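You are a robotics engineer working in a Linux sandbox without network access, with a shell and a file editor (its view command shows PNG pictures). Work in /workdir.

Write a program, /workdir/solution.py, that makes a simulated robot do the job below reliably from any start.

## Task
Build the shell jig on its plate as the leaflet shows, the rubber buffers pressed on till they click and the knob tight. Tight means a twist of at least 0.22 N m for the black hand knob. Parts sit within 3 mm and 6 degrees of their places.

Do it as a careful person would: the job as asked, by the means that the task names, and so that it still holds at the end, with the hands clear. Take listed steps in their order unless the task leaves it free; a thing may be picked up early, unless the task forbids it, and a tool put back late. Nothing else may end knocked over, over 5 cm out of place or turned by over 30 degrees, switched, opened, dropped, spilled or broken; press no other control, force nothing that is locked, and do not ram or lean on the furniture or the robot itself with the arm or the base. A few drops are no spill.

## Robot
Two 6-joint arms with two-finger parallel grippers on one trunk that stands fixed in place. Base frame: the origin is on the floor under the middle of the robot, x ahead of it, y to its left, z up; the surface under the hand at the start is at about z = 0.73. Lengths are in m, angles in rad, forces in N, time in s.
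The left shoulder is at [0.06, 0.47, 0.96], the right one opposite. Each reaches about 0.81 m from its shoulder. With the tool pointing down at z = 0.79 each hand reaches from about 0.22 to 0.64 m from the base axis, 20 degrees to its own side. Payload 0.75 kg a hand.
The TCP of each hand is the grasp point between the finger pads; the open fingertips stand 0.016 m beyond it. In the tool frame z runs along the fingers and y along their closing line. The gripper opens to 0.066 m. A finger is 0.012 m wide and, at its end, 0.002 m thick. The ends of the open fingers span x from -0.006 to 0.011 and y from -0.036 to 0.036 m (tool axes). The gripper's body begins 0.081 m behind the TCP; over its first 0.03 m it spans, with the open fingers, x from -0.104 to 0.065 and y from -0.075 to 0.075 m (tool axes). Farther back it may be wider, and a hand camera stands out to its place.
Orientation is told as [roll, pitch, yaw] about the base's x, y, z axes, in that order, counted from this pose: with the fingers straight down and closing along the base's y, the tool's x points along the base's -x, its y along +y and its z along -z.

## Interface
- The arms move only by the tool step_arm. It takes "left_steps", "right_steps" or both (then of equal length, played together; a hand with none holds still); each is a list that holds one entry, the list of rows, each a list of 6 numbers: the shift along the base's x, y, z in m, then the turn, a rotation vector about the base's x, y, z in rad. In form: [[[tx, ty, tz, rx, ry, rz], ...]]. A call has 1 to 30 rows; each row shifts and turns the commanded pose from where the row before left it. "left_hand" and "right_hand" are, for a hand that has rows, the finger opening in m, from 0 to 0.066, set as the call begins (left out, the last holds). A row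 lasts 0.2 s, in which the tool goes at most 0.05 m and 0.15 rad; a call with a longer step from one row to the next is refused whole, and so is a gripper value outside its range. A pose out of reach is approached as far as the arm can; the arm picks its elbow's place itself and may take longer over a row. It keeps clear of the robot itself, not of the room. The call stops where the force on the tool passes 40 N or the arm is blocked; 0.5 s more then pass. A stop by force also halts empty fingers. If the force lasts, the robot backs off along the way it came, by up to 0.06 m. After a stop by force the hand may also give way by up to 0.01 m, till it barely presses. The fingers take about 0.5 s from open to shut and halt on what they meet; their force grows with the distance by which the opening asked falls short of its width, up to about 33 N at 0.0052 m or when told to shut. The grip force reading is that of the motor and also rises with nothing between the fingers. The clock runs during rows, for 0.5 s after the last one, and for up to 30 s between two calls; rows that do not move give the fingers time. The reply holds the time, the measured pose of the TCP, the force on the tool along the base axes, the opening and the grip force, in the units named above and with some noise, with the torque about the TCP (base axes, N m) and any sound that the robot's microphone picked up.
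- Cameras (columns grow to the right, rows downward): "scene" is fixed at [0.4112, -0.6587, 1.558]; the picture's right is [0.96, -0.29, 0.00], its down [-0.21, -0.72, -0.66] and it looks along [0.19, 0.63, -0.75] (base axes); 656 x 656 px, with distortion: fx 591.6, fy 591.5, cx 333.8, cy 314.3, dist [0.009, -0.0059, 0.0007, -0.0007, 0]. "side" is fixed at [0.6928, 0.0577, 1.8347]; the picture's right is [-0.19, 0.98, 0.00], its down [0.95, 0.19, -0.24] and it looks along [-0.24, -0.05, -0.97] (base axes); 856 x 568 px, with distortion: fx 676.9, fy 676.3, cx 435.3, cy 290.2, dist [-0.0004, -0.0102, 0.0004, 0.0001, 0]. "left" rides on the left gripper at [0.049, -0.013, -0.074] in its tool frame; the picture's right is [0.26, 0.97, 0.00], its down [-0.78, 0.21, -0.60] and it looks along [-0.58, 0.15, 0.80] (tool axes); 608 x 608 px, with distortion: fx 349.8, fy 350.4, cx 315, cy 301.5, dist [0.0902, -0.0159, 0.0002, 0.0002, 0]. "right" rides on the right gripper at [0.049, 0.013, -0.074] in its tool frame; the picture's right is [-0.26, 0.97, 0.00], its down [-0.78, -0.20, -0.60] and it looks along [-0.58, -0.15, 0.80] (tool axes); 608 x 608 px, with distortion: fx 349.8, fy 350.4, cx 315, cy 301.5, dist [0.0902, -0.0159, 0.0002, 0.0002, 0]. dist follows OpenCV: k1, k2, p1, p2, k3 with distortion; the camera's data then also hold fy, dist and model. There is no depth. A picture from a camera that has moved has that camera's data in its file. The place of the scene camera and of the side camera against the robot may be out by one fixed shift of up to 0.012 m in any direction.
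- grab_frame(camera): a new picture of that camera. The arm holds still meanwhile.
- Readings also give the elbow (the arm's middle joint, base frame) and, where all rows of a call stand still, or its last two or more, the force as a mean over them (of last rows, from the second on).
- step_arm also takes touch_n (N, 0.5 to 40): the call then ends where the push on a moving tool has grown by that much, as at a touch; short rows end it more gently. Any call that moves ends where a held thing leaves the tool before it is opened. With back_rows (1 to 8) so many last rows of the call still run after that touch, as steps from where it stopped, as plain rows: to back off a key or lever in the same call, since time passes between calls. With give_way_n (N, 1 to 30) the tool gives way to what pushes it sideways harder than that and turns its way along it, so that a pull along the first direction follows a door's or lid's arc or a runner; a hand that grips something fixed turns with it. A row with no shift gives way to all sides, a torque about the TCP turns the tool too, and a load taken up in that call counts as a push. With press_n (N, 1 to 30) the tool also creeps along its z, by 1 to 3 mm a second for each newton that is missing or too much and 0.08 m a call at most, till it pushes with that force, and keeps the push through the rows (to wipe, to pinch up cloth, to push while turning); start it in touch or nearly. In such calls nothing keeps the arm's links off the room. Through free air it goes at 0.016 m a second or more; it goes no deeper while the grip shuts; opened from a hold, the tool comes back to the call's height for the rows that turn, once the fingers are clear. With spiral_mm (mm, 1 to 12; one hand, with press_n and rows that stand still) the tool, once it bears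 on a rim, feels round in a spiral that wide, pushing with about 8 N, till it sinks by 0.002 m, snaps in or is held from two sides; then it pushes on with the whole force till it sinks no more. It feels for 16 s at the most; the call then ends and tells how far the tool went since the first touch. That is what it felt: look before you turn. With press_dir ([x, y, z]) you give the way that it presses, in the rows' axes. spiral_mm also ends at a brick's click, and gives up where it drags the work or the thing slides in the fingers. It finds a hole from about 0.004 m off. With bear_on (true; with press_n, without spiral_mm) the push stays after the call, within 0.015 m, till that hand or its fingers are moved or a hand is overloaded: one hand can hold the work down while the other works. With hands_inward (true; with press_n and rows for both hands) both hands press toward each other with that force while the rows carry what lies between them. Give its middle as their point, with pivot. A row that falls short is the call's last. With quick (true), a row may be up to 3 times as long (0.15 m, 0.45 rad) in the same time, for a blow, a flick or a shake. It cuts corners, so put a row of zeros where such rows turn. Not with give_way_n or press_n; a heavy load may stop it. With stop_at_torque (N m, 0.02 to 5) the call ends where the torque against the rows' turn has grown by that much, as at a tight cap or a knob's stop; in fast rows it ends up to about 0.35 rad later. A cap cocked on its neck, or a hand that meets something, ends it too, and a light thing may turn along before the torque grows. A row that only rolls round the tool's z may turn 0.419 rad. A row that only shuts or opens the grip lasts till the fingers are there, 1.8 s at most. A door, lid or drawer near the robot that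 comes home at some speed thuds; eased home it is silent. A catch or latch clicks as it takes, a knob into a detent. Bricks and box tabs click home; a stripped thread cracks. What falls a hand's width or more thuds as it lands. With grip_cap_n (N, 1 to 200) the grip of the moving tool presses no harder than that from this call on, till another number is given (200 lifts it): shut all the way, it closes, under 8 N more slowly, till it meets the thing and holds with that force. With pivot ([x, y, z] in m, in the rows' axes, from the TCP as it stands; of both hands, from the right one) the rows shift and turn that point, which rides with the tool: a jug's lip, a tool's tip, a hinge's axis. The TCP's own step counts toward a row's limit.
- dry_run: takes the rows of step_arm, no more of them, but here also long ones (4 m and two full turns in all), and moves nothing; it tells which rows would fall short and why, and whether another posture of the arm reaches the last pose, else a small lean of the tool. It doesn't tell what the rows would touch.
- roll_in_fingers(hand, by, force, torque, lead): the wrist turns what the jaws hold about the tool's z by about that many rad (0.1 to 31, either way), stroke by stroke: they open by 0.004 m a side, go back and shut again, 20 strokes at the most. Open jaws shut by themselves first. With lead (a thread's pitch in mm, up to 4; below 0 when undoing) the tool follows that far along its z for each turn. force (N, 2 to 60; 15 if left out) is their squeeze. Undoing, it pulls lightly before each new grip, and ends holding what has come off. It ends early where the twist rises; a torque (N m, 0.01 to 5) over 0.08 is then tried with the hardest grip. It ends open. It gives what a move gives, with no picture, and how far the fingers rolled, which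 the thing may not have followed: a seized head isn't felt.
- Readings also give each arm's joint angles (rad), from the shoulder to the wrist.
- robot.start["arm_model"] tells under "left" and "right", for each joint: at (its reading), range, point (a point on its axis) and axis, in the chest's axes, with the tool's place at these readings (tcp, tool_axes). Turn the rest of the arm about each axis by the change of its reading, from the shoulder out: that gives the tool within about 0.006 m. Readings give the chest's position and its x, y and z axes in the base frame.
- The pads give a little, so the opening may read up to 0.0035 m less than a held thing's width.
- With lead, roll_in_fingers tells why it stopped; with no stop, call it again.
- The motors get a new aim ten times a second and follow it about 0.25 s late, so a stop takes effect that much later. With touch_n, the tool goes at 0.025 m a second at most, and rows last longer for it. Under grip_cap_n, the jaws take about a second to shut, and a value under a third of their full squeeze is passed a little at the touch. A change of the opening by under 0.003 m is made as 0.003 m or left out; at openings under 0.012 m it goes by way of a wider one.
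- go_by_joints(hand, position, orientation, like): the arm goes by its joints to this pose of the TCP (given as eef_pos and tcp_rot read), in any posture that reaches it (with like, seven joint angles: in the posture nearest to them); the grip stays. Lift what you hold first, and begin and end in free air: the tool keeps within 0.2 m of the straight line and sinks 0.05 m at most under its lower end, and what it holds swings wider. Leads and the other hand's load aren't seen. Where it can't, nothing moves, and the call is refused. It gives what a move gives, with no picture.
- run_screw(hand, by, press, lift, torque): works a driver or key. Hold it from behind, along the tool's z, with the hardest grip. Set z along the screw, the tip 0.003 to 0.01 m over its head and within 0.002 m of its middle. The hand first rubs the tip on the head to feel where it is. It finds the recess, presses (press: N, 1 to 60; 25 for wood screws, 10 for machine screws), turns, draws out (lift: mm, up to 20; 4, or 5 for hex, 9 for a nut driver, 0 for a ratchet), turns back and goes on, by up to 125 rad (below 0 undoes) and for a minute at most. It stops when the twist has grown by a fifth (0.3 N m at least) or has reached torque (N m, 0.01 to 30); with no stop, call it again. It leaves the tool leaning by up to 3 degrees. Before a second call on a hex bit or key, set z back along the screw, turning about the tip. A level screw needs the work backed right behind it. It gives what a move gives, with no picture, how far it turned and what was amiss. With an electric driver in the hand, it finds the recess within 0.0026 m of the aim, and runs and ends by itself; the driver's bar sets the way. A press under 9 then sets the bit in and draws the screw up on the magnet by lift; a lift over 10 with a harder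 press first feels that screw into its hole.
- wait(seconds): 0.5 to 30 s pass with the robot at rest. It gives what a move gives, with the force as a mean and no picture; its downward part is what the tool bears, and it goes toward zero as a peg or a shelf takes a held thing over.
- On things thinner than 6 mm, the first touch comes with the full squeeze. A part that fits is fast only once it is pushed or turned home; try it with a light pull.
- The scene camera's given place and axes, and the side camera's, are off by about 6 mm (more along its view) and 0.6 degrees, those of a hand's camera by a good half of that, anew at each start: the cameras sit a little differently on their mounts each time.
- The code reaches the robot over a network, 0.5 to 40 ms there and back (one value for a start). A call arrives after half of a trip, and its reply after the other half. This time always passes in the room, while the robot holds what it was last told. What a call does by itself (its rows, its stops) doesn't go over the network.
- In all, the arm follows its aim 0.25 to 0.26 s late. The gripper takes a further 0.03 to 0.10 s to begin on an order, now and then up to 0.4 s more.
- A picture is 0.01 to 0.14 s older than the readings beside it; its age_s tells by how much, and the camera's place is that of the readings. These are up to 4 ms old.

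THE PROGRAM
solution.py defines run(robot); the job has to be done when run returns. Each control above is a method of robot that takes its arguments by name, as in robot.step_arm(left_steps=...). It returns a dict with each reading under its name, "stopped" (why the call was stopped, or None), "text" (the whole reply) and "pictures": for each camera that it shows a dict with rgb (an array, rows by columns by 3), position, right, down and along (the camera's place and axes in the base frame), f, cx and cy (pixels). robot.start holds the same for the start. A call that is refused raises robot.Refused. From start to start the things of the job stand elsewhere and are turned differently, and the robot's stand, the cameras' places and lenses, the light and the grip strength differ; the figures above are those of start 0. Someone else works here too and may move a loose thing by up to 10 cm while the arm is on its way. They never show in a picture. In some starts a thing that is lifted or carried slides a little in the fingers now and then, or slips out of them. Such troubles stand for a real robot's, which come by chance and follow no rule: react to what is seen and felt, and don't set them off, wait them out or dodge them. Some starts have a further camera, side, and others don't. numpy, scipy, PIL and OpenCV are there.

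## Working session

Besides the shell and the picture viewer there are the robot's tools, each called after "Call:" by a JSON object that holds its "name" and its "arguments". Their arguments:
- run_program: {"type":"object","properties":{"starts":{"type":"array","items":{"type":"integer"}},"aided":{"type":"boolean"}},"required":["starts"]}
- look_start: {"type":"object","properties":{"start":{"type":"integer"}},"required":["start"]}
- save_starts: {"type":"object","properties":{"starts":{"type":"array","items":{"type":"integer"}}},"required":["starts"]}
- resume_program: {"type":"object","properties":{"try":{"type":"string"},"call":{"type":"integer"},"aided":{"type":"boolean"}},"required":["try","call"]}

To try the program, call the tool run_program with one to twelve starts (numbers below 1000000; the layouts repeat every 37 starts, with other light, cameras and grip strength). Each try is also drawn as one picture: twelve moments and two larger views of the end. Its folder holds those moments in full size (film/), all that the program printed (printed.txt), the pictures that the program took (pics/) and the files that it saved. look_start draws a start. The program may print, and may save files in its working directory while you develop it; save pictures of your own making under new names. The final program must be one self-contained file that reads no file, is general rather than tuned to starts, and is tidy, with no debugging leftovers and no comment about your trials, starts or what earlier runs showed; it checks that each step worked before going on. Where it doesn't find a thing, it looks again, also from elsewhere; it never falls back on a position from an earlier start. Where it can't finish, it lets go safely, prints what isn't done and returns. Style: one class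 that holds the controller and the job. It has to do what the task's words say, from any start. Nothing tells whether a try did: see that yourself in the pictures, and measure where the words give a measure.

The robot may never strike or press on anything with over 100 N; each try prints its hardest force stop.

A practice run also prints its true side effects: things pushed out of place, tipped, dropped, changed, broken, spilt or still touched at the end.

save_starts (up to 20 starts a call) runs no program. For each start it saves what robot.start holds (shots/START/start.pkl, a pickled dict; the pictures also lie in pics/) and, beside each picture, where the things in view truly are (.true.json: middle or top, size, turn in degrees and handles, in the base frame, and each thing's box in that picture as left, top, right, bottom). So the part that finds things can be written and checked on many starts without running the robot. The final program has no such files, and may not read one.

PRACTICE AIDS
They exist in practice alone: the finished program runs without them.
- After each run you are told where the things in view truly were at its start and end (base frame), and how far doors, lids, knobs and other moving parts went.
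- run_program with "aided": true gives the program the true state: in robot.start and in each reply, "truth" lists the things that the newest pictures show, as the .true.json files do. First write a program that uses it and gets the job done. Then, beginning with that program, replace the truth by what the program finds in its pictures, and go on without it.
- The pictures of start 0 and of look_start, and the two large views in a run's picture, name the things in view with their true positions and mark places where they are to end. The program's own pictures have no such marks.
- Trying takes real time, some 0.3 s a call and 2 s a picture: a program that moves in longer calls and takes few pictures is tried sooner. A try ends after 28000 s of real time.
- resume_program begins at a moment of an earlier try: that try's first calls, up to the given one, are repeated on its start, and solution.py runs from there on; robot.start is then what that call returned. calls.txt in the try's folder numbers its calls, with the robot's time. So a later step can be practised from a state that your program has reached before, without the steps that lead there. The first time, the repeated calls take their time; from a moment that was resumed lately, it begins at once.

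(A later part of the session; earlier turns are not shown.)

View /workdir/runs/031_start246/film.png

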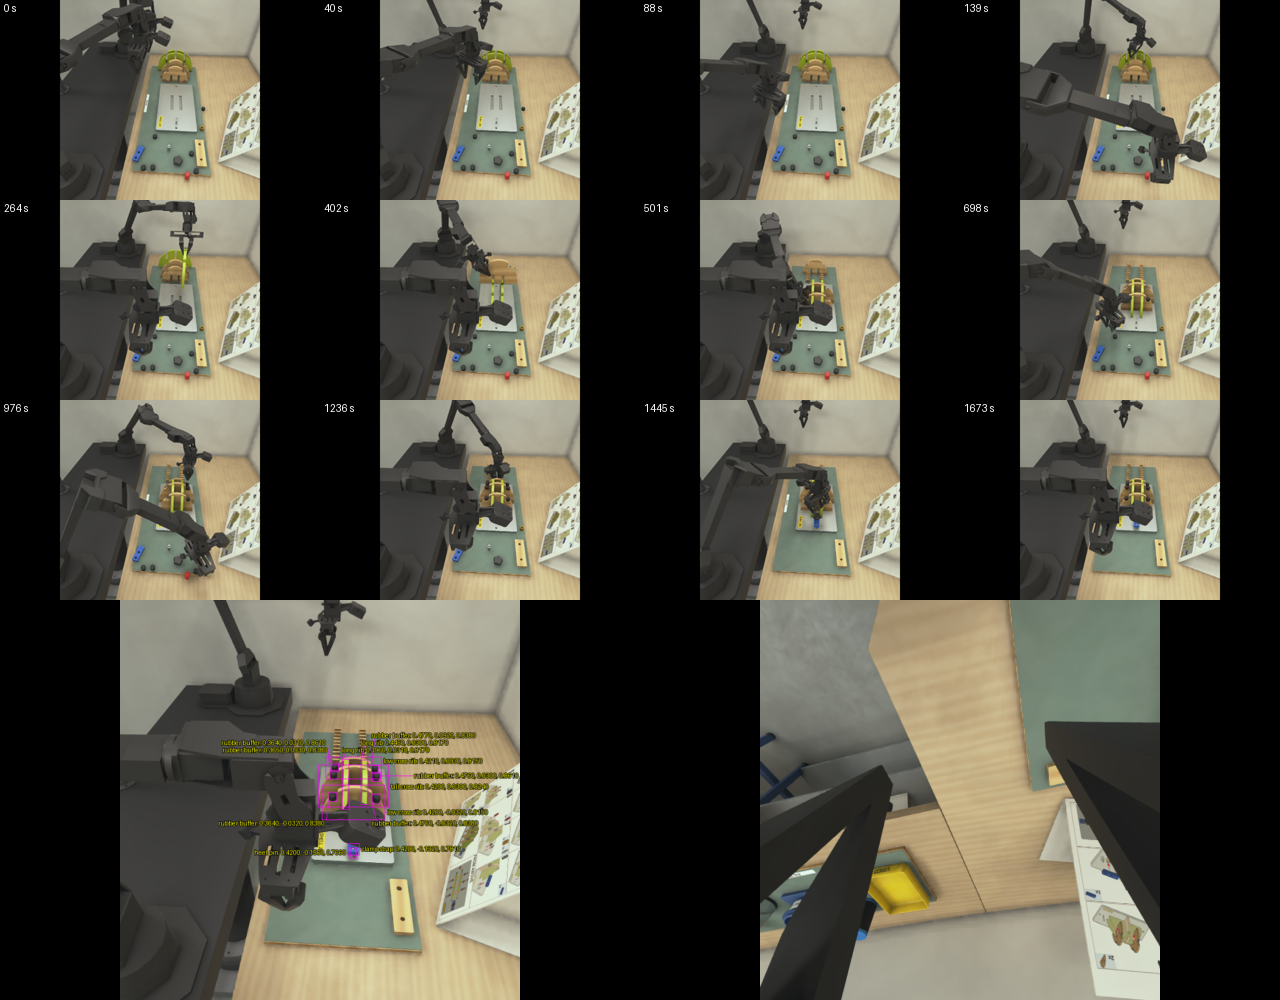

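```bash
cd /workdir && ls && wc -l src/*.py && cat build.py && cat harness.py | head -80
```

```text
G.pkl
a1.py
a2.py
a3.py
a4.py
b1.py
b2.py
b3.py
ba.py
ba2.py
ba3.py
base.py
bufstat.py
build.py
cams.pkl
cams2.pkl
cams7.pkl
cl.py
dev.py
drv.py
e1.py
e10.py
e2.py
e3.py
e4.py
e5.py
e6.py
e7.py
e8.py
e9.py
ed.py
fing.pkl
harness.py
kin.py
l1.txt
l2.txt
lg.sh
lib0.py
m1.py
m2.py
meas.py
near.py
p1.py
p2.py
p3.py
p4.py
p5.py
p6.py
p7.py
p8.py
p9.py
pics
r1.pkl
r2.pkl
runs
sh.py
shots
solution.py
sp.py
src
src_026
src_029
src_030
start0
t.py
t2.py
t_fb.py
t_r30.py
t_reach.py
t_sl.py
t_stop.py
t_sweep.py
v
   156 src/c1_motion.py
   127 src/c2_room.py
   111 src/c3_look.py
   169 src/c4_parts.py
   137 src/c5_plan.py
   165 src/c6_handle.py
    70 src/c7_knob.py
   200 src/c8_job.py
   136 src/g1_shapes.py
   187 src/g2_view.py
   112 src/g3_arm.py
   150 src/g4_things.py
     9 src/g5_const.py
    86 src/g6_finding.py
   120 src/g7_grips.py
    10 src/head.py
     4 src/tail.py
  1949 total
#!/usr/bin/env python3
import sys,glob,os,base64,zlib
os.chdir('/workdir')
def core(): return ''.join(open(f).read() for f in ['src/head.py']+sorted(glob.glob('src/g*.py'))+sorted(glob.glob('src/c*.py')))
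if __name__=='__main__':
    s=core()
    if len(sys.argv)>1: s+='\n\n'+open('harness.py').read()+'\n'+open(sys.argv[1]).read()+'\nCKS=%r\n'%[base64.b64encode(zlib.compress(open(f,'rb').read())).decode() for f in sys.argv[2:]]
    else: s+=open('src/tail.py').read()
    open('solution.py','w').write(s); compile(s,'solution.py','exec'); print(len(s.splitlines()),'lines')
import sys,pickle,time,traceback,copy
np.set_printoptions(linewidth=200,suppress=True)
KINDS={'long rib':'long rib','low cross rib':'low rib','tall cross rib':'tall rib','stop post':'post','heel pin':'pin','brass sleeve':'sleeve','clamp strap':'strap','rubber buffer':'buffer','black hand knob':'knob'}
LOG=open('log.txt','w'); CAP=4500
def log(*a): print(*a,file=LOG,flush=True)
class Spy:
    def __init__(s,r): s.r=r; s.start=r.start; s.Refused=r.Refused; s.n=0; s.np=0; s.log=[]; s.truth=r.start.get('truth'); s.t0=time.time(); s.tr=0; s.start0=s.truth
    def __getattr__(s,name):
        f=getattr(s.r,name)
        def g(**k):
            if time.time()-s.t0>CAP: raise SystemError('time cap')
            t=time.time(); x=f(**k); s.tr+=time.time()-t; s.n+=1
            if name=='grab_frame': s.np+=1; s.pic=x['pictures'][k['camera']]
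            if x.get('truth'): s.truth=x['truth']
            s.log.append((name,k,{a:b for a,b in x.items() if a not in('pictures','truth')}))
            if x.get('stopped'): log('   STOPPED',s.n,x['stopped'])
            for l in x.get('text','').split('\n'):
                if any(w in l.lower() for w in('sound','microphone','click','thud','heard')): log('   SOUND',s.n,l)
            return x
        return g
def mm(v): return str((np.array(v)*1000).round(1).tolist()).replace(',','')
def showh(h,b):
    T=h.T@h.H; R=T[:3,:3]
    return '%s cost %.1f pad %s rel %.0f lean %.0f skew %.0f cam %s open %.0f q %s%s'%(h.arm.side,h.cost,mm(apply(h.H,PAD)),np.degrees(np.arccos(-h.H[2,2])),np.degrees(np.arccos(-R[2,2])),np.degrees(np.arcsin(R[2,1])),'under' if R[2,0]<=0 else 'over',h.opening*1000,b.joints(h.arm,T).round(2),' perch'*bool(h.perch))
def light(b):
    return Record(**{k:(v.copy() if isinstance(v,np.ndarray) else v) for k,v in vars(b).items() if k!='shape'})
def tilt(T): return np.degrees(np.arccos(np.clip(T[2,2],-1,1)))
def boxc(part): return apply(part.T,(part.shape.outline.max(0)+part.shape.outline.min(0))/2)
class Dev(JigBuilder):
    def __init__(s,robot):
        super().__init__(Spy(robot)); s.views=[]; s.drives=[]
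        lo=[t['centre'] for t in s.robot.start0 or [] if t['name']=='tall cross rib']
        s.O=np.array([lo[0][0]+0.01,lo[0][1]-0.259,0.742]) if lo else None
    def p(s,*a): log('[%d %.0fs]'%(s.robot.n,time.time()-s.robot.t0),*a)
    def picture(s,camera):
        v=super().picture(camera); v.n=len(s.views); v.cam=camera; v.call=s.robot.n; v.truth=s.robot.truth; s.flush(); s.views.append(v)
        cv2.imwrite('im%03d.jpg'%v.n,s.robot.pic['rgb'][...,::-1],[cv2.IMWRITE_JPEG_QUALITY,97,cv2.IMWRITE_JPEG_SAMPLING_FACTOR,cv2.IMWRITE_JPEG_SAMPLING_FACTOR_444]); return v
    def flush(s):
        if s.views and not hasattr(s.views[-1],'bodies'): s.note(s.views[-1])
        for v in s.views[:-2]: v.image=v.masks=v.maps=v.hidden=None
    def note(s,v):
        v.bodies=[light(b) for b in s.bodies]
        for a in s.arms:
            if a.side==v.cam and a.mount is not None: v.hand=s.hand(a); v.gap=a.gap; v.q=a.q.copy(); v.load=a.load; v.mount=a.mount; v.grip=a.grip; v.taken=a.taken
    def look(s,arm):
        T=s.hand(arm); v=super().look(arm); d=twist_between(s.hand(arm),T); s.p('look',arm.side,'im',v.n,'score %.2f'%v.score,'corr',mm(d)); return v
    def see_held(s,arm,view):
        g=arm.grip.copy(); r=super().see_held(arm,view); s.p('  held','%.2f'%r,'grip',mm(twist_between(arm.grip@pose(p=apply(inverse(g),PAD)),g@pose(p=apply(inverse(g),PAD)))),s.desc(arm.held),s.tr(arm.held)); return r
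    def tr(s,part):
        th=[t for t in (s.robot.truth or []) if KINDS.get(t['name'])==part.kind]
        if not th or s.O is None: return ''
        c=apply(inverse(s.board.T),boxc(part)); t=min(th,key=lambda t:np.linalg.norm(t['centre']-s.O-c))
        return 'TRUE %s tilt %s'%(mm(t['centre']-s.O),t['tilt'])
    def desc(s,part): return '%s %s tilt %.0f'%(part.kind,mm(apply(inverse(s.board.T),boxc(part))),tilt(part.T))
    def follow(s,view,part,*a):
        T=part.T.copy(); r=super().follow(view,part,*a); s.p('  follow',r,mm(twist_between(part.T,T)),s.desc(part),s.tr(part)); return r
    def examine(s,part):
        r=super().examine(part); s.p('examine',r,s.desc(part),'rests',part.rests,s.tr(part)); return r
    def seek(s,*a,**k):
        s.p('seek',a[0]); super().seek(*a,**k); s.p('sought; missing',s.missing())
        for p in s.loose(None if len(a[0])>1 else a[0][0]): log('     ',s.desc(p),'%.2f'%p.score)
    def next_move(s,part,goals):
        t=time.time(); r=super().next_move(part,goals); s.p('PLAN %.0fs'%(time.time()-t),s.desc(part),'\n     take',showh(r[0],s),'\n     put ',showh(r[2],s),'at',mm(apply(inverse(s.board.T),r[2].T[:3,3])),'tilt %.0f'%tilt(r[2].T)); return r
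    def pick(s,part,hold):
        try: super().pick(part,hold)
        finally: s.p('picked',part.kind,'gap',hold.arm.gap)
    def push(s,arm,point,force,*a):
        T=s.hand(arm); super().push(arm,point,force,*a); s.p('    push',force,'moved',mm(twist_between(s.hand(arm),T)),'F',s.reading[arm.side+'_contact_force'],'gap',arm.gap)
    def lower(s,arm,target,height,points,*a,**k):
        n=s.robot.n; r=super().lower(arm,target,height,points,*a,**k); s.p('  lower to',mm(height),r,'calls',s.robot.n-n,'off',mm(twist_between(arm.held.T,shifted(target,height*EZ)))); return r
    def send(s,arm,*a,**k):
        s.flush(); return super().send(arm,*a,**k)
    def drive(s,arm,path,**k):
        q0=arm.q.copy(); super().drive(arm,path,**k)
        s.drives.append(Record(side=arm.side,n=s.robot.n,q0=q0,goal=path[-1],q=arm.q.copy(),aim=joints_for(arm.side,arm.aim),trim=arm.trim.copy(),way=arm.way,load=arm.load,k=k,rows=len(path),F=s.reading[arm.side+'_contact_force'],M=s.reading[arm.side+'_moment']))
    def arrive(s,arm,T,*a,**k):
        n=s.robot.n; super().arrive(arm,T,*a,**k); s.p('  arrive',s.robot.n-n,'to',mm(twist_between(s.hand(arm),T)))
    def fill(s,pl):
        k=[p is pl for p in s.places].index(True); s.p('=== PLACE',k,pl.kind)
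        super().fill(pl); s.checkpoint('p%d'%k)
```

```bash
cd /workdir && cat src/head.py src/g1*.py src/g2*.py src/g3*.py
```

```text
from contextlib import suppress
from itertools import product
from types import SimpleNamespace as Record

import cv2
import numpy as np
from scipy import ndimage
from scipy.spatial import cKDTree
from scipy.spatial.transform import Rotation

# ---------------------------------------------------------------- small geometry
EX, EY, EZ = np.eye(3)
STILL = np.eye(4)


def turn(vector):
    """Rotation matrix of a rotation vector."""
    return cv2.Rodrigues(np.asarray(vector, float))[0]


def turn_between(new, old):
    """Rotation vector that takes the axes `old` to the axes `new`."""
    return Rotation.from_matrix(new @ old.T).as_rotvec()


def unit(v):
    return v / np.maximum(np.linalg.norm(v, axis=-1, keepdims=True), 1e-12)


def wrap(angle):
    return (angle + np.pi) % (2 * np.pi) - np.pi


def pose(R=None, p=(0, 0, 0)):
    T = np.eye(4)
    T[:3, 3] = p
    if R is not None:
        T[:3, :3] = R
    return T


def inverse(T):
    return pose(T[:3, :3].T, -T[:3, :3].T @ T[:3, 3])


def apply(T, points):
    return np.asarray(points, float) @ T[:3, :3].T + T[:3, 3]


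def nudged(T, twist, about=None):
    """T turned by twist[:3] about a point (its origin by default) and shifted by twist[3:]."""
    about = T[:3, 3] if about is None else about
    R = turn(twist[:3])
    return pose(R @ T[:3, :3], about + R @ (T[:3, 3] - about) + twist[3:])


def twist_between(new, old):
    return np.r_[turn_between(new[:3, :3], old[:3, :3]), new[:3, 3] - old[:3, 3]]


# ---------------------------------------------------------------- shapes (drawn in mm)
def ring(outline, z):
    return np.c_[np.asarray(outline, float), np.full(len(outline), float(z))]


def circle(r, x=0, y=0, n=32):
    a = np.arange(n) * 2 * np.pi / n
    return np.c_[x + r * np.cos(a), y + r * np.sin(a)]


def oblong(x0, x1, y0, y1, r=0):
    if not r:
        return np.array([(x1, y1), (x0, y1), (x0, y0), (x1, y0)], float)
    a = np.linspace(0, np.pi / 2, 6)
    middles = oblong(x0 + r, x1 - r, y0 + r, y1 - r)
    return np.vstack([m + r * np.c_[np.cos(a + k * np.pi / 2), np.sin(a + k * np.pi / 2)]
                      for k, m in enumerate(middles)])


def slab(outline, z0, z1):
    return [ring(outline, z0), ring(outline, z1)]


def lathe(profile, x=0, y=0):
    return [ring(circle(r, x, y), z) for r, z in profile]


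def loft_edges(rings, step):
    """Points on the edges of a surface through rings, with tangents and both faces' normals."""
    rings = np.array(rings)
    along = np.roll(rings, -1, axis=1) - rings
    across = np.diff(rings, axis=0)
    faces = unit(np.cross(along[:-1] + along[1:], across))
    up = np.tile(EZ, (1, rings.shape[1], 1))
    rising = np.sign(across[:, 0, 2]) if len(rings) > 1 else [-1, 1]
    capped = np.concatenate([-up * rising[0], faces, up * rising[-1]])
    start, span, one, two = (np.concatenate([a.reshape(-1, 3), b.reshape(-1, 3)]) for a, b in (
        (rings, rings[:-1]), (along, across), (capped[:-1], faces), (capped[1:], np.roll(faces, 1, axis=1))))
    length = np.linalg.norm(span, axis=1)
    count = np.floor(length / step + 0.9173).astype(int)
    k = np.repeat(np.arange(len(count)), count)
    share = (np.arange(len(k)) - np.repeat(np.cumsum(count) - count, count) + 0.5) / count[k]
    sharp = ((one * two).sum(1) < 0.9) | (len(rings) == 1)
    return start[k] + share[:, None] * span[k], unit(span[k]), one[k], two[k], sharp[k], length[k] / count[k]


def voxels(lofts, size):
    """The solid that the lofts enclose, as a grid that stays a little inside its surface."""
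    points = np.vstack([r for rings in lofts for r in rings])
    low, high = points.min(0) - 2 * size, points.max(0) + 2 * size
    nx, ny, nz = np.ceil((high - low) / size).astype(int)
    grid = np.zeros((nz, ny, nx), np.uint8)
    for k in range(nz):
        z = low[2] + (k + 0.5) * size
        for rings in lofts:
            for a, b in zip(rings, rings[1:]):
                if (a[0, 2] < z) != (b[0, 2] < z):
                    cut = a + (b - a) * (z - a[0, 2]) / (b[0, 2] - a[0, 2])
                    corners = np.round(((cut[:, :2] - low[:2]) / size - 0.5) * 16).astype(np.int32)
                    grid[k] ^= cv2.fillPoly(np.zeros((ny, nx), np.uint8), [corners], 1, shift=4)
        grid[k] = cv2.erode(grid[k], np.ones((3, 3), np.uint8))
    grid[1:-1] &= grid[2:] & grid[:-2]
    return Record(grid=grid > 0, low=low / 1000, high=high / 1000, size=size / 1000)


def thinned(points, size):
    cells = np.round(points / size).astype(np.int64)
    return points[np.unique(cells @ (1 << 40, 1 << 20, 1), return_index=True)[1]]


def shape(*pieces):
    """Edges, solids and skin of a thing. A piece is (lofts, frame, edge step, voxel size or None)."""
    edges, solids, skin = [], [], []
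    for lofts, frame, step, size in pieces:
        R = frame[:3, :3]
        for rings in lofts:
            point, tangent, one, two, sharp, length = loft_edges(rings, step)
            edges.append((apply(frame, point / 1000), tangent @ R.T, one @ R.T, two @ R.T, sharp, length / 1000))
        if size:
            solid = voxels(lofts, size)
            cells = np.argwhere(solid.grid & ~ndimage.binary_erosion(solid.grid))[:, ::-1]
            solids.append((frame, solid))
            skin.append(apply(frame, solid.low + (cells + 0.5) * solid.size))
    point, tangent, one, two, sharp, length = (np.concatenate(c) for c in zip(*edges))
    return Record(point=point, tangent=tangent, one=one, two=two, sharp=sharp, length=length, solids=solids,
                  skin=thinned(np.vstack([point] + skin), 0.0007), outline=thinned(point, 0.003))
# ---------------------------------------------------------------- pictures
def make_view(picture):
    axes = np.array([picture['right'], picture['down'], picture['along']], float).T
    image = cv2.GaussianBlur(np.asarray(picture['rgb'], np.float32), (0, 0), 0.6)
    return Record(T=pose(Rotation.from_matrix(axes).as_matrix(), picture['position']), image=image,
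                  f=np.array([picture['f'], picture.get('fy', picture['f'])]),
                  centre=np.array([picture['cx'], picture['cy']]),
                  dist=np.array(picture.get('dist', np.zeros(5)), float),
                  hidden=np.zeros(image.shape[:2], bool))


def project(view, points):
    local = (points - view.T[:3, 3]) @ view.T[:3, :3]
    depth = np.maximum(local[:, 2], 1e-3)
    x, y = local[:, 0] / depth, local[:, 1] / depth
    k1, k2, p1, p2 = view.dist[:4]
    r2 = np.minimum(x * x + y * y, 2.5)
    gain = 1 + k1 * r2 + k2 * r2 * r2
    return np.c_[x * gain + 2 * p1 * x * y + p2 * (r2 + 2 * x * x),
                 y * gain + 2 * p2 * x * y + p1 * (r2 + 2 * y * y)] * view.f + view.centre


def rays(view, pixels):
    matrix = np.array([[view.f[0], 0, view.centre[0]], [0, view.f[1], view.centre[1]], [0, 0, 1]])
    flat = cv2.undistortPoints(np.asarray(pixels, float).reshape(-1, 1, 2), matrix, view.dist).reshape(-1, 2)
    return unit(np.c_[flat, np.ones(len(flat))] @ view.T[:3, :3].T)


def in_sight(view, pixels):
    height, width = view.hidden.shape
    inside = ((pixels > 3) & (pixels < (width - 4, height - 4))).all(1)
    u, v = np.clip(pixels + 0.5, 0, (width - 1, height - 1)).astype(int).T
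    return inside & ~view.hidden[v, u]


def covered(eye, points, bodies):
    """Which of the points lie behind one of the bodies, seen from the eye."""
    result = np.zeros(len(points), bool)
    for body in bodies:
        for frame, solid in body.shape.solids:
            into = inverse(body.T @ frame)
            start = apply(into, points)
            way = apply(into, eye) - start
            far = np.linalg.norm(way, axis=1)
            way = way / far[:, None] + 1e-9
            a, b = (solid.low - start) / way, (solid.high - start) / way
            enter = np.maximum(np.minimum(a, b).max(1), 0.0007)
            leave = np.minimum(np.maximum(a, b).min(1), far)
            k = np.nonzero((leave > enter) & ~result)[0]
            if len(k):
                t = enter[k, None] + (leave - enter)[k, None] * np.linspace(0.01, 0.99, 24) ** 1.3
                cell = ((start[k, None] + t[..., None] * way[k, None] - solid.low) / solid.size).astype(int)
                cell = np.clip(cell, 0, np.array(solid.grid.shape[::-1]) - 1)
                result[k] = solid.grid[cell[..., 2], cell[..., 1], cell[..., 0]].any(1)
    return result


def visible_edges(view, body, bodies, spacing=3.0):
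    """Indices of evenly spread edge points of the body that the view should show."""
    s = body.shape
    eye = apply(inverse(body.T), view.T[:3, 3])
    sight = eye - s.point
    one, two = (s.one * sight).sum(1) > 0, (s.two * sight).sum(1) > 0
    k = np.nonzero((one != two) | (s.sharp & one))[0]
    points = apply(body.T, s.point[k])
    pixels = project(view, points)
    keep = in_sight(view, pixels) & ((points - view.T[:3, 3]) @ view.T[:3, 2] > 0.015)
    k, points, pixels = k[keep], points[keep], pixels[keep]
    onward = project(view, points + (s.tangent[k] * s.length[k, None]) @ body.T[:3, :3].T)
    count = np.floor(np.cumsum(np.minimum(np.linalg.norm(onward - pixels, axis=1) / spacing, 1)) + 0.5)
    keep = np.diff(count, prepend=0) > 0
    k, points = k[keep], points[keep]
    return k[~covered(view.T[:3, 3], points, bodies)]


def match_edges(view, points, tangents, sigma):
    """For each edge point: how far off (px) the likeliest edge of the picture runs, how that
    changes as the point moves (px per m), and how far the match can be trusted."""
    pixels = project(view, points)
    along = unit(project(view, points + 1e-4 * tangents) - pixels)
    normal = np.c_[-along[:, 1], along[:, 0]]
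    reach = int(np.ceil(2.5 * sigma))
    offsets = np.arange(-reach - 1.5, reach + 2)
    lines = []
    for side in (-1.5, 0, 1.5):
        at = (pixels[:, None] + side * along[:, None] + offsets[:, None] * normal[:, None]).astype(np.float32)
        lines.append(cv2.remap(view.image, at[..., 0], at[..., 1], cv2.INTER_LINEAR, borderMode=cv2.BORDER_REPLICATE))
    profile = sum(lines) / 3
    step = np.linalg.norm(np.diff(profile, axis=1), axis=2)
    a, b, c = step[:, :-2], step[:, 1:-1], step[:, 2:]
    slant = np.linalg.norm(lines[2] - lines[0], axis=2)
    slant = (slant[:, 1:-2] + slant[:, 2:-1]) / 6
    strength = np.maximum(b - 1.5 * slant, 0) * ((b > a) & (b >= c) & (b > 3.5))
    off = np.arange(-reach, reach + 1) + np.clip(0.5 * (a - c) / np.minimum(a - 2 * b + c, -1e-6), -0.5, 0.5)
    weight = (strength / (strength + 8)) ** 2 * np.exp(-0.5 * (off / sigma) ** 2)
    best = np.arange(len(points)), weight.argmax(1)
    off = off[best]
    trust = weight[best] / (weight.sum(1) + 0.1) * in_sight(view, pixels + off[:, None] * normal)
    slope = np.stack([((project(view, points + 1e-5 * e) - pixels) * normal).sum(1) for e in np.eye(3)], 1) / 1e-5
    return off, slope, trust


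def edge_points(view, movers, bodies, spacing=3.0):
    picks = [(body, visible_edges(view, body, bodies, spacing)) for body in movers]
    return (np.vstack([apply(body.T, body.shape.point[k]) for body, k in picks]),
            np.vstack([body.shape.tangent[k] @ body.T[:3, :3].T for body, k in picks]))


def as_if_moved(view, motion):
    """The view in which things look as if they had made the motion."""
    return Record(**{**vars(view), 'T': inverse(motion) @ view.T})


def align(view, movers, bodies, centre, spread, reach, motion=STILL):
    """The motion that lays the movers' edges on the picture's. `spread` is its covariance beforehand,
    as a twist about `centre`; `reach` is how far (px) edges are sought at first."""
    stiffness = np.linalg.inv(spread)
    coarse = np.geomspace(max(reach, 1.2), 1.2, 2 + int(4 * np.log(max(reach, 1.2))))
    for sigmas in (coarse, (1.2, 0.8, 0.8)):
        points, tangents = edge_points(as_if_moved(view, motion), movers, bodies)
        if len(points) < 8:
            return Record(motion=STILL, spread=spread, score=0.0, count=0)
        for sigma in sigmas:
            off, slope, trust = match_edges(as_if_moved(view, motion), points, tangents, sigma)
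            rows = np.c_[np.cross(points - centre, slope), slope]
            weight = trust / ((2.5 * sigma) ** 2 + (slope ** 2).sum(1) * 0.0005 ** 2)
            known = stiffness + rows.T @ (rows * weight[:, None])
            twist = twist_between(motion @ pose(p=centre), pose(p=centre))
            motion = motion @ nudged(STILL, np.linalg.solve(known, rows.T @ (weight * off) - stiffness @ twist), centre)
    return Record(motion=motion, spread=np.linalg.inv(known), score=trust.mean(), count=len(points))


def edge_maps(view):
    """For twelve directions, how near each pixel is to an edge across that direction."""
    smooth = cv2.GaussianBlur(view.image, (0, 0), 1.0)
    gx, gy = cv2.Sobel(smooth, cv2.CV_32F, 1, 0) / 8, cv2.Sobel(smooth, cv2.CV_32F, 0, 1) / 8
    maps = []
    for cos, sin in np.float32(circle(1, n=24)[:12]):
        across, along = np.linalg.norm(gx * cos + gy * sin, axis=2), np.linalg.norm(gy * cos - gx * sin, axis=2)
        edge = np.maximum(across - 2 * along, 0)
        edge = cv2.dilate(edge / (edge + 4) * ~view.hidden, np.ones((5, 5)))
        maps.append(np.pad(cv2.GaussianBlur(edge, (0, 0), 2.5), 1))
    return np.array(maps)


def edge_directions(view, points, tangents):
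    """The pixels of edge points, and which of the twelve edge maps belongs to each."""
    pixels = project(view, points)
    along = project(view, points + 1e-4 * tangents) - pixels
    return pixels, np.round(np.arctan2(along[:, 0], -along[:, 1]) * 12 / np.pi).astype(int) % 12


def nearness(maps, pixels, direction):
    u, v = np.clip(pixels + 1.5, 0, np.array(maps.shape[:0:-1]) - 1).astype(int).transpose(2, 0, 1)
    return maps[direction, v, u]


def search(view, movers, bodies, centre, spread, tries):
    """Like `align`, for a motion that may be large: the likeliest of many are followed up."""
    points, tangents = edge_points(view, movers, bodies, 12 if len(movers) > 1 else 6)
    if len(points) < 4:
        return Record(motion=STILL, spread=spread, score=0.0, count=0)
    direction = edge_directions(view, points, tangents)[1]
    twists = np.random.default_rng(0).multivariate_normal(np.zeros(6), 1.5 * spread, tries)
    scores = []
    for some in np.array_split(twists, tries // 500):
        moved = (points - centre) @ Rotation.from_rotvec(some[:, :3]).as_matrix().transpose(0, 2, 1)
        pixels = project(view, (moved + centre + some[:, None, 3:]).reshape(-1, 3)).reshape(len(some), -1, 2)
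        scores.append(nearness(view.maps, pixels, direction).sum(1))
    fits = [align(view, movers, bodies, centre, spread, 7, nudged(STILL, twists[k], centre))
            for k in np.argsort(-np.concatenate(scores))[:6]]
    return max(fits, key=lambda fit: fit.score ** 2 * fit.count)


def find_again(view, body, bodies, centre, usual, unusual, starts=(STILL,)):
    """The motion of a body within its usual spread, unless one fits clearly better that lies within the
    unusual spread around one of the `starts`. Also tells whether that is so."""
    near = align(view, [body], bodies, centre, usual, 6)
    best, bar = near, max(near.score + 0.04, 0.4)
    for start in starts:
        moved = Record(**{**vars(body), 'T': start @ body.T})
        far = search(view, [moved], [moved if other is body else other for other in bodies], apply(start, centre), unusual, 4000)
        if far.score > bar and far.count > 0.5 * near.count:
            best, bar = Record(**{**vars(far), 'motion': far.motion @ start}), far.score
    return best, best is not near


# ---------------------------------------------------------------- the arms
SHOULDER = {'left': np.array([0.06, 0.47, 0.96]), 'right': np.array([0.06, -0.47, 0.96])}
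MIRROR = {'left': np.array([-1, 1, 1, -1, 1, -1]), 'right': np.ones(6)}
AXES = np.array([EZ, EY, EY, EZ, EY, EZ])
LINKS = np.array([(0, 0, 0), (0, 0, 0), (0.0595, 0, 0.3), (0, 0, 0.3), (0, 0, 0), (0, 0, 0)])
UPPER_ARM, FOREARM, WRIST_TO_TCP = np.linalg.norm(LINKS[2]), LINKS[3, 2], 0.1997
PAD, TIP, TIP_SIZE = np.array([(2.7, 0, 12), (2.7, 0, 17), (5, 1.75, 0)]) / 1000

# What is unknown of an arm: where its joints read zero, how they sag, where its base and its hand sit,
# and a small rest that changes from move to move.
ZERO, SAG, BASE, TOOL, REST = np.s_[:6], np.s_[6:12], np.s_[12:15], np.s_[15:21], np.s_[21:]
ERROR_SPREAD = np.r_[0.025, 0.02, 0.02, [0.05] * 3, 0, [0.002] * 2, [0.008] * 3, [0.012] * 3, [0.008] * 3, [0.001] * 3,
                     [0.001] * 3, [0.0005] * 3]


def chain(side, q):
    """The TCP's pose, and each joint's axis and place, at the joint angles q."""
    R, p, axes, places = np.eye(3), SHOULDER[side], [], []
    for angle, axis, link in zip(q, AXES, LINKS):
        p = p + R @ link
        R = R @ turn(axis * angle)
        axes.append(R @ axis)
        places.append(p)
    return pose(R, p + WRIST_TO_TCP * R[:, 2]), np.array(axes), np.array(places)


def joints_for(side, T):
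    """Joint angles that bring the TCP to T (one pose or many), or as near as the stretched arm gets."""
    x, y, z = (T[..., :3, 3] - WRIST_TO_TCP * T[..., :3, 2] - SHOULDER[side]).T
    far = (x * x + y * y + z * z - UPPER_ARM ** 2 - FOREARM ** 2) / (2 * UPPER_ARM * FOREARM)
    bend, kink = np.arccos(np.clip(far, -1, 1)), np.arctan2(LINKS[2, 0], LINKS[2, 2])
    waist = np.arctan2(y, x)
    lift = np.arctan2(np.hypot(x, y), z) - np.arctan2(FOREARM * np.sin(bend), UPPER_ARM + FOREARM * np.cos(bend))
    forearm = Rotation.from_euler('ZY', np.array([waist, lift + bend]).T).as_matrix()
    R = np.einsum('...ki,...kj->ij...', forearm, T[..., :3, :3])
    return np.array([waist, lift - kink, bend + kink, np.arctan2(R[1, 2], R[0, 2]),
                     np.arccos(np.clip(R[2, 2], -1, 1)), np.arctan2(R[2, 1], -R[2, 0])]).T


def torques(side, q, point, force):
    """The joint torques that push with a force at a point."""
    _, axes, places = chain(side, q)
    return np.cross(axes, point - places) @ force


def weight_torques(side, q, load=0.0):
    """The joint torques that carry the arm and a load (kg) in its hand."""
    T, axes, places = chain(side, q)
    masses = ((places[1:3].mean(0), 0.8, 2), (places[2:4].mean(0), 0.75, 3),
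              (apply(T, (-0.025, 0, -0.11)), 0.75, 6), (apply(T, (0, 0, 0.05)), load, 6))
    return sum(9.81 * mass * np.cross(axes, at - places)[:, 2] * (np.arange(6) < borne_by)
               for at, mass, borne_by in masses)


def true_hand(side, q, error, load=0.0):
    """Where the hand truly is when the joints read q."""
    T = chain(side, q + error[ZERO] - error[SAG] * weight_torques(side, q, load))[0]
    T = T @ nudged(np.eye(4), error[TOOL] + error[REST])
    return pose(T[:3, :3], T[:3, 3] + error[BASE])


def joints_to_read(side, T, error, load=0.0):
    """What the joints read when the hand truly is at T."""
    T = pose(T[:3, :3], T[:3, 3] - error[BASE]) @ inverse(nudged(np.eye(4), error[TOOL] + error[REST]))
    q = joints_for(side, T) - error[ZERO]
    return q + error[SAG] * weight_torques(side, q, load)


def error_slopes(side, q, error, load, about):
    """How the hand turns about a point and shifts with each of the arm's errors."""
    T, axes, places = chain(side, q + error[ZERO])
    about = about - error[BASE]
    joints = np.c_[axes, np.cross(axes, about - places)]
    own = T[:3, :3].T
    tool = np.r_[np.c_[own, np.cross(own, about - T[:3, 3])], np.c_[0 * own, own]]
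    return np.r_[joints, -joints * weight_torques(side, q, load)[:, None], np.eye(6)[3:], tool, tool].T


LOWEST = np.array([-1.9, -1.6, 0.36, -2.7, 0.25, -2.85])
HIGHEST = np.array([1.9, 1.2, 2.75, 2.7, 2.05, 2.85])
STIFFNESS = np.array([45, 125, 100, 20, 55, 15])
# A joint sags under the weight that it carries, and trails its aim by its friction (rad, rad per N m).
DROOP = np.array([0, 0.0029, 0.0023, 0.011, 0.005, 0.02])
FRICTION = np.array([0.0028, 0.0045, 0.007, 0.003, 0.003, 0.003])
LOAD_FRICTION = np.array([0, 0.0015, 0, 0, 0, 0])


def usual_lag(side, q, way, load):
    own, carried = weight_torques(side, q), weight_torques(side, q, load)
    return way * (FRICTION + LOAD_FRICTION * np.abs(carried)) + DROOP * own + (carried - own) / STIFFNESS


def tool_axes(heading, lean, roll=0.0):
    """Fingers down, leaning toward a heading, and rolled about their length."""
    return turn(EZ * heading) @ turn(-EY * lean) @ np.diag([-1.0, 1, -1]) @ turn(EZ * roll)


def heading_to(side, point):
    return np.arctan2(*(point - SHOULDER[side])[1::-1])


def shifted(T, by):
    return pose(T[:3, :3], T[:3, 3] + by)


def between(start, end, step):
    """Poses along the straight way from start (left out) to end."""
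    twist = twist_between(end, start)
    count = int(np.ceil(max(np.linalg.norm(twist[3:]), 0.2 * np.linalg.norm(twist[:3]), 1e-9) / step))
    return [nudged(start, twist * k / count) for k in range(1, count + 1)]
```

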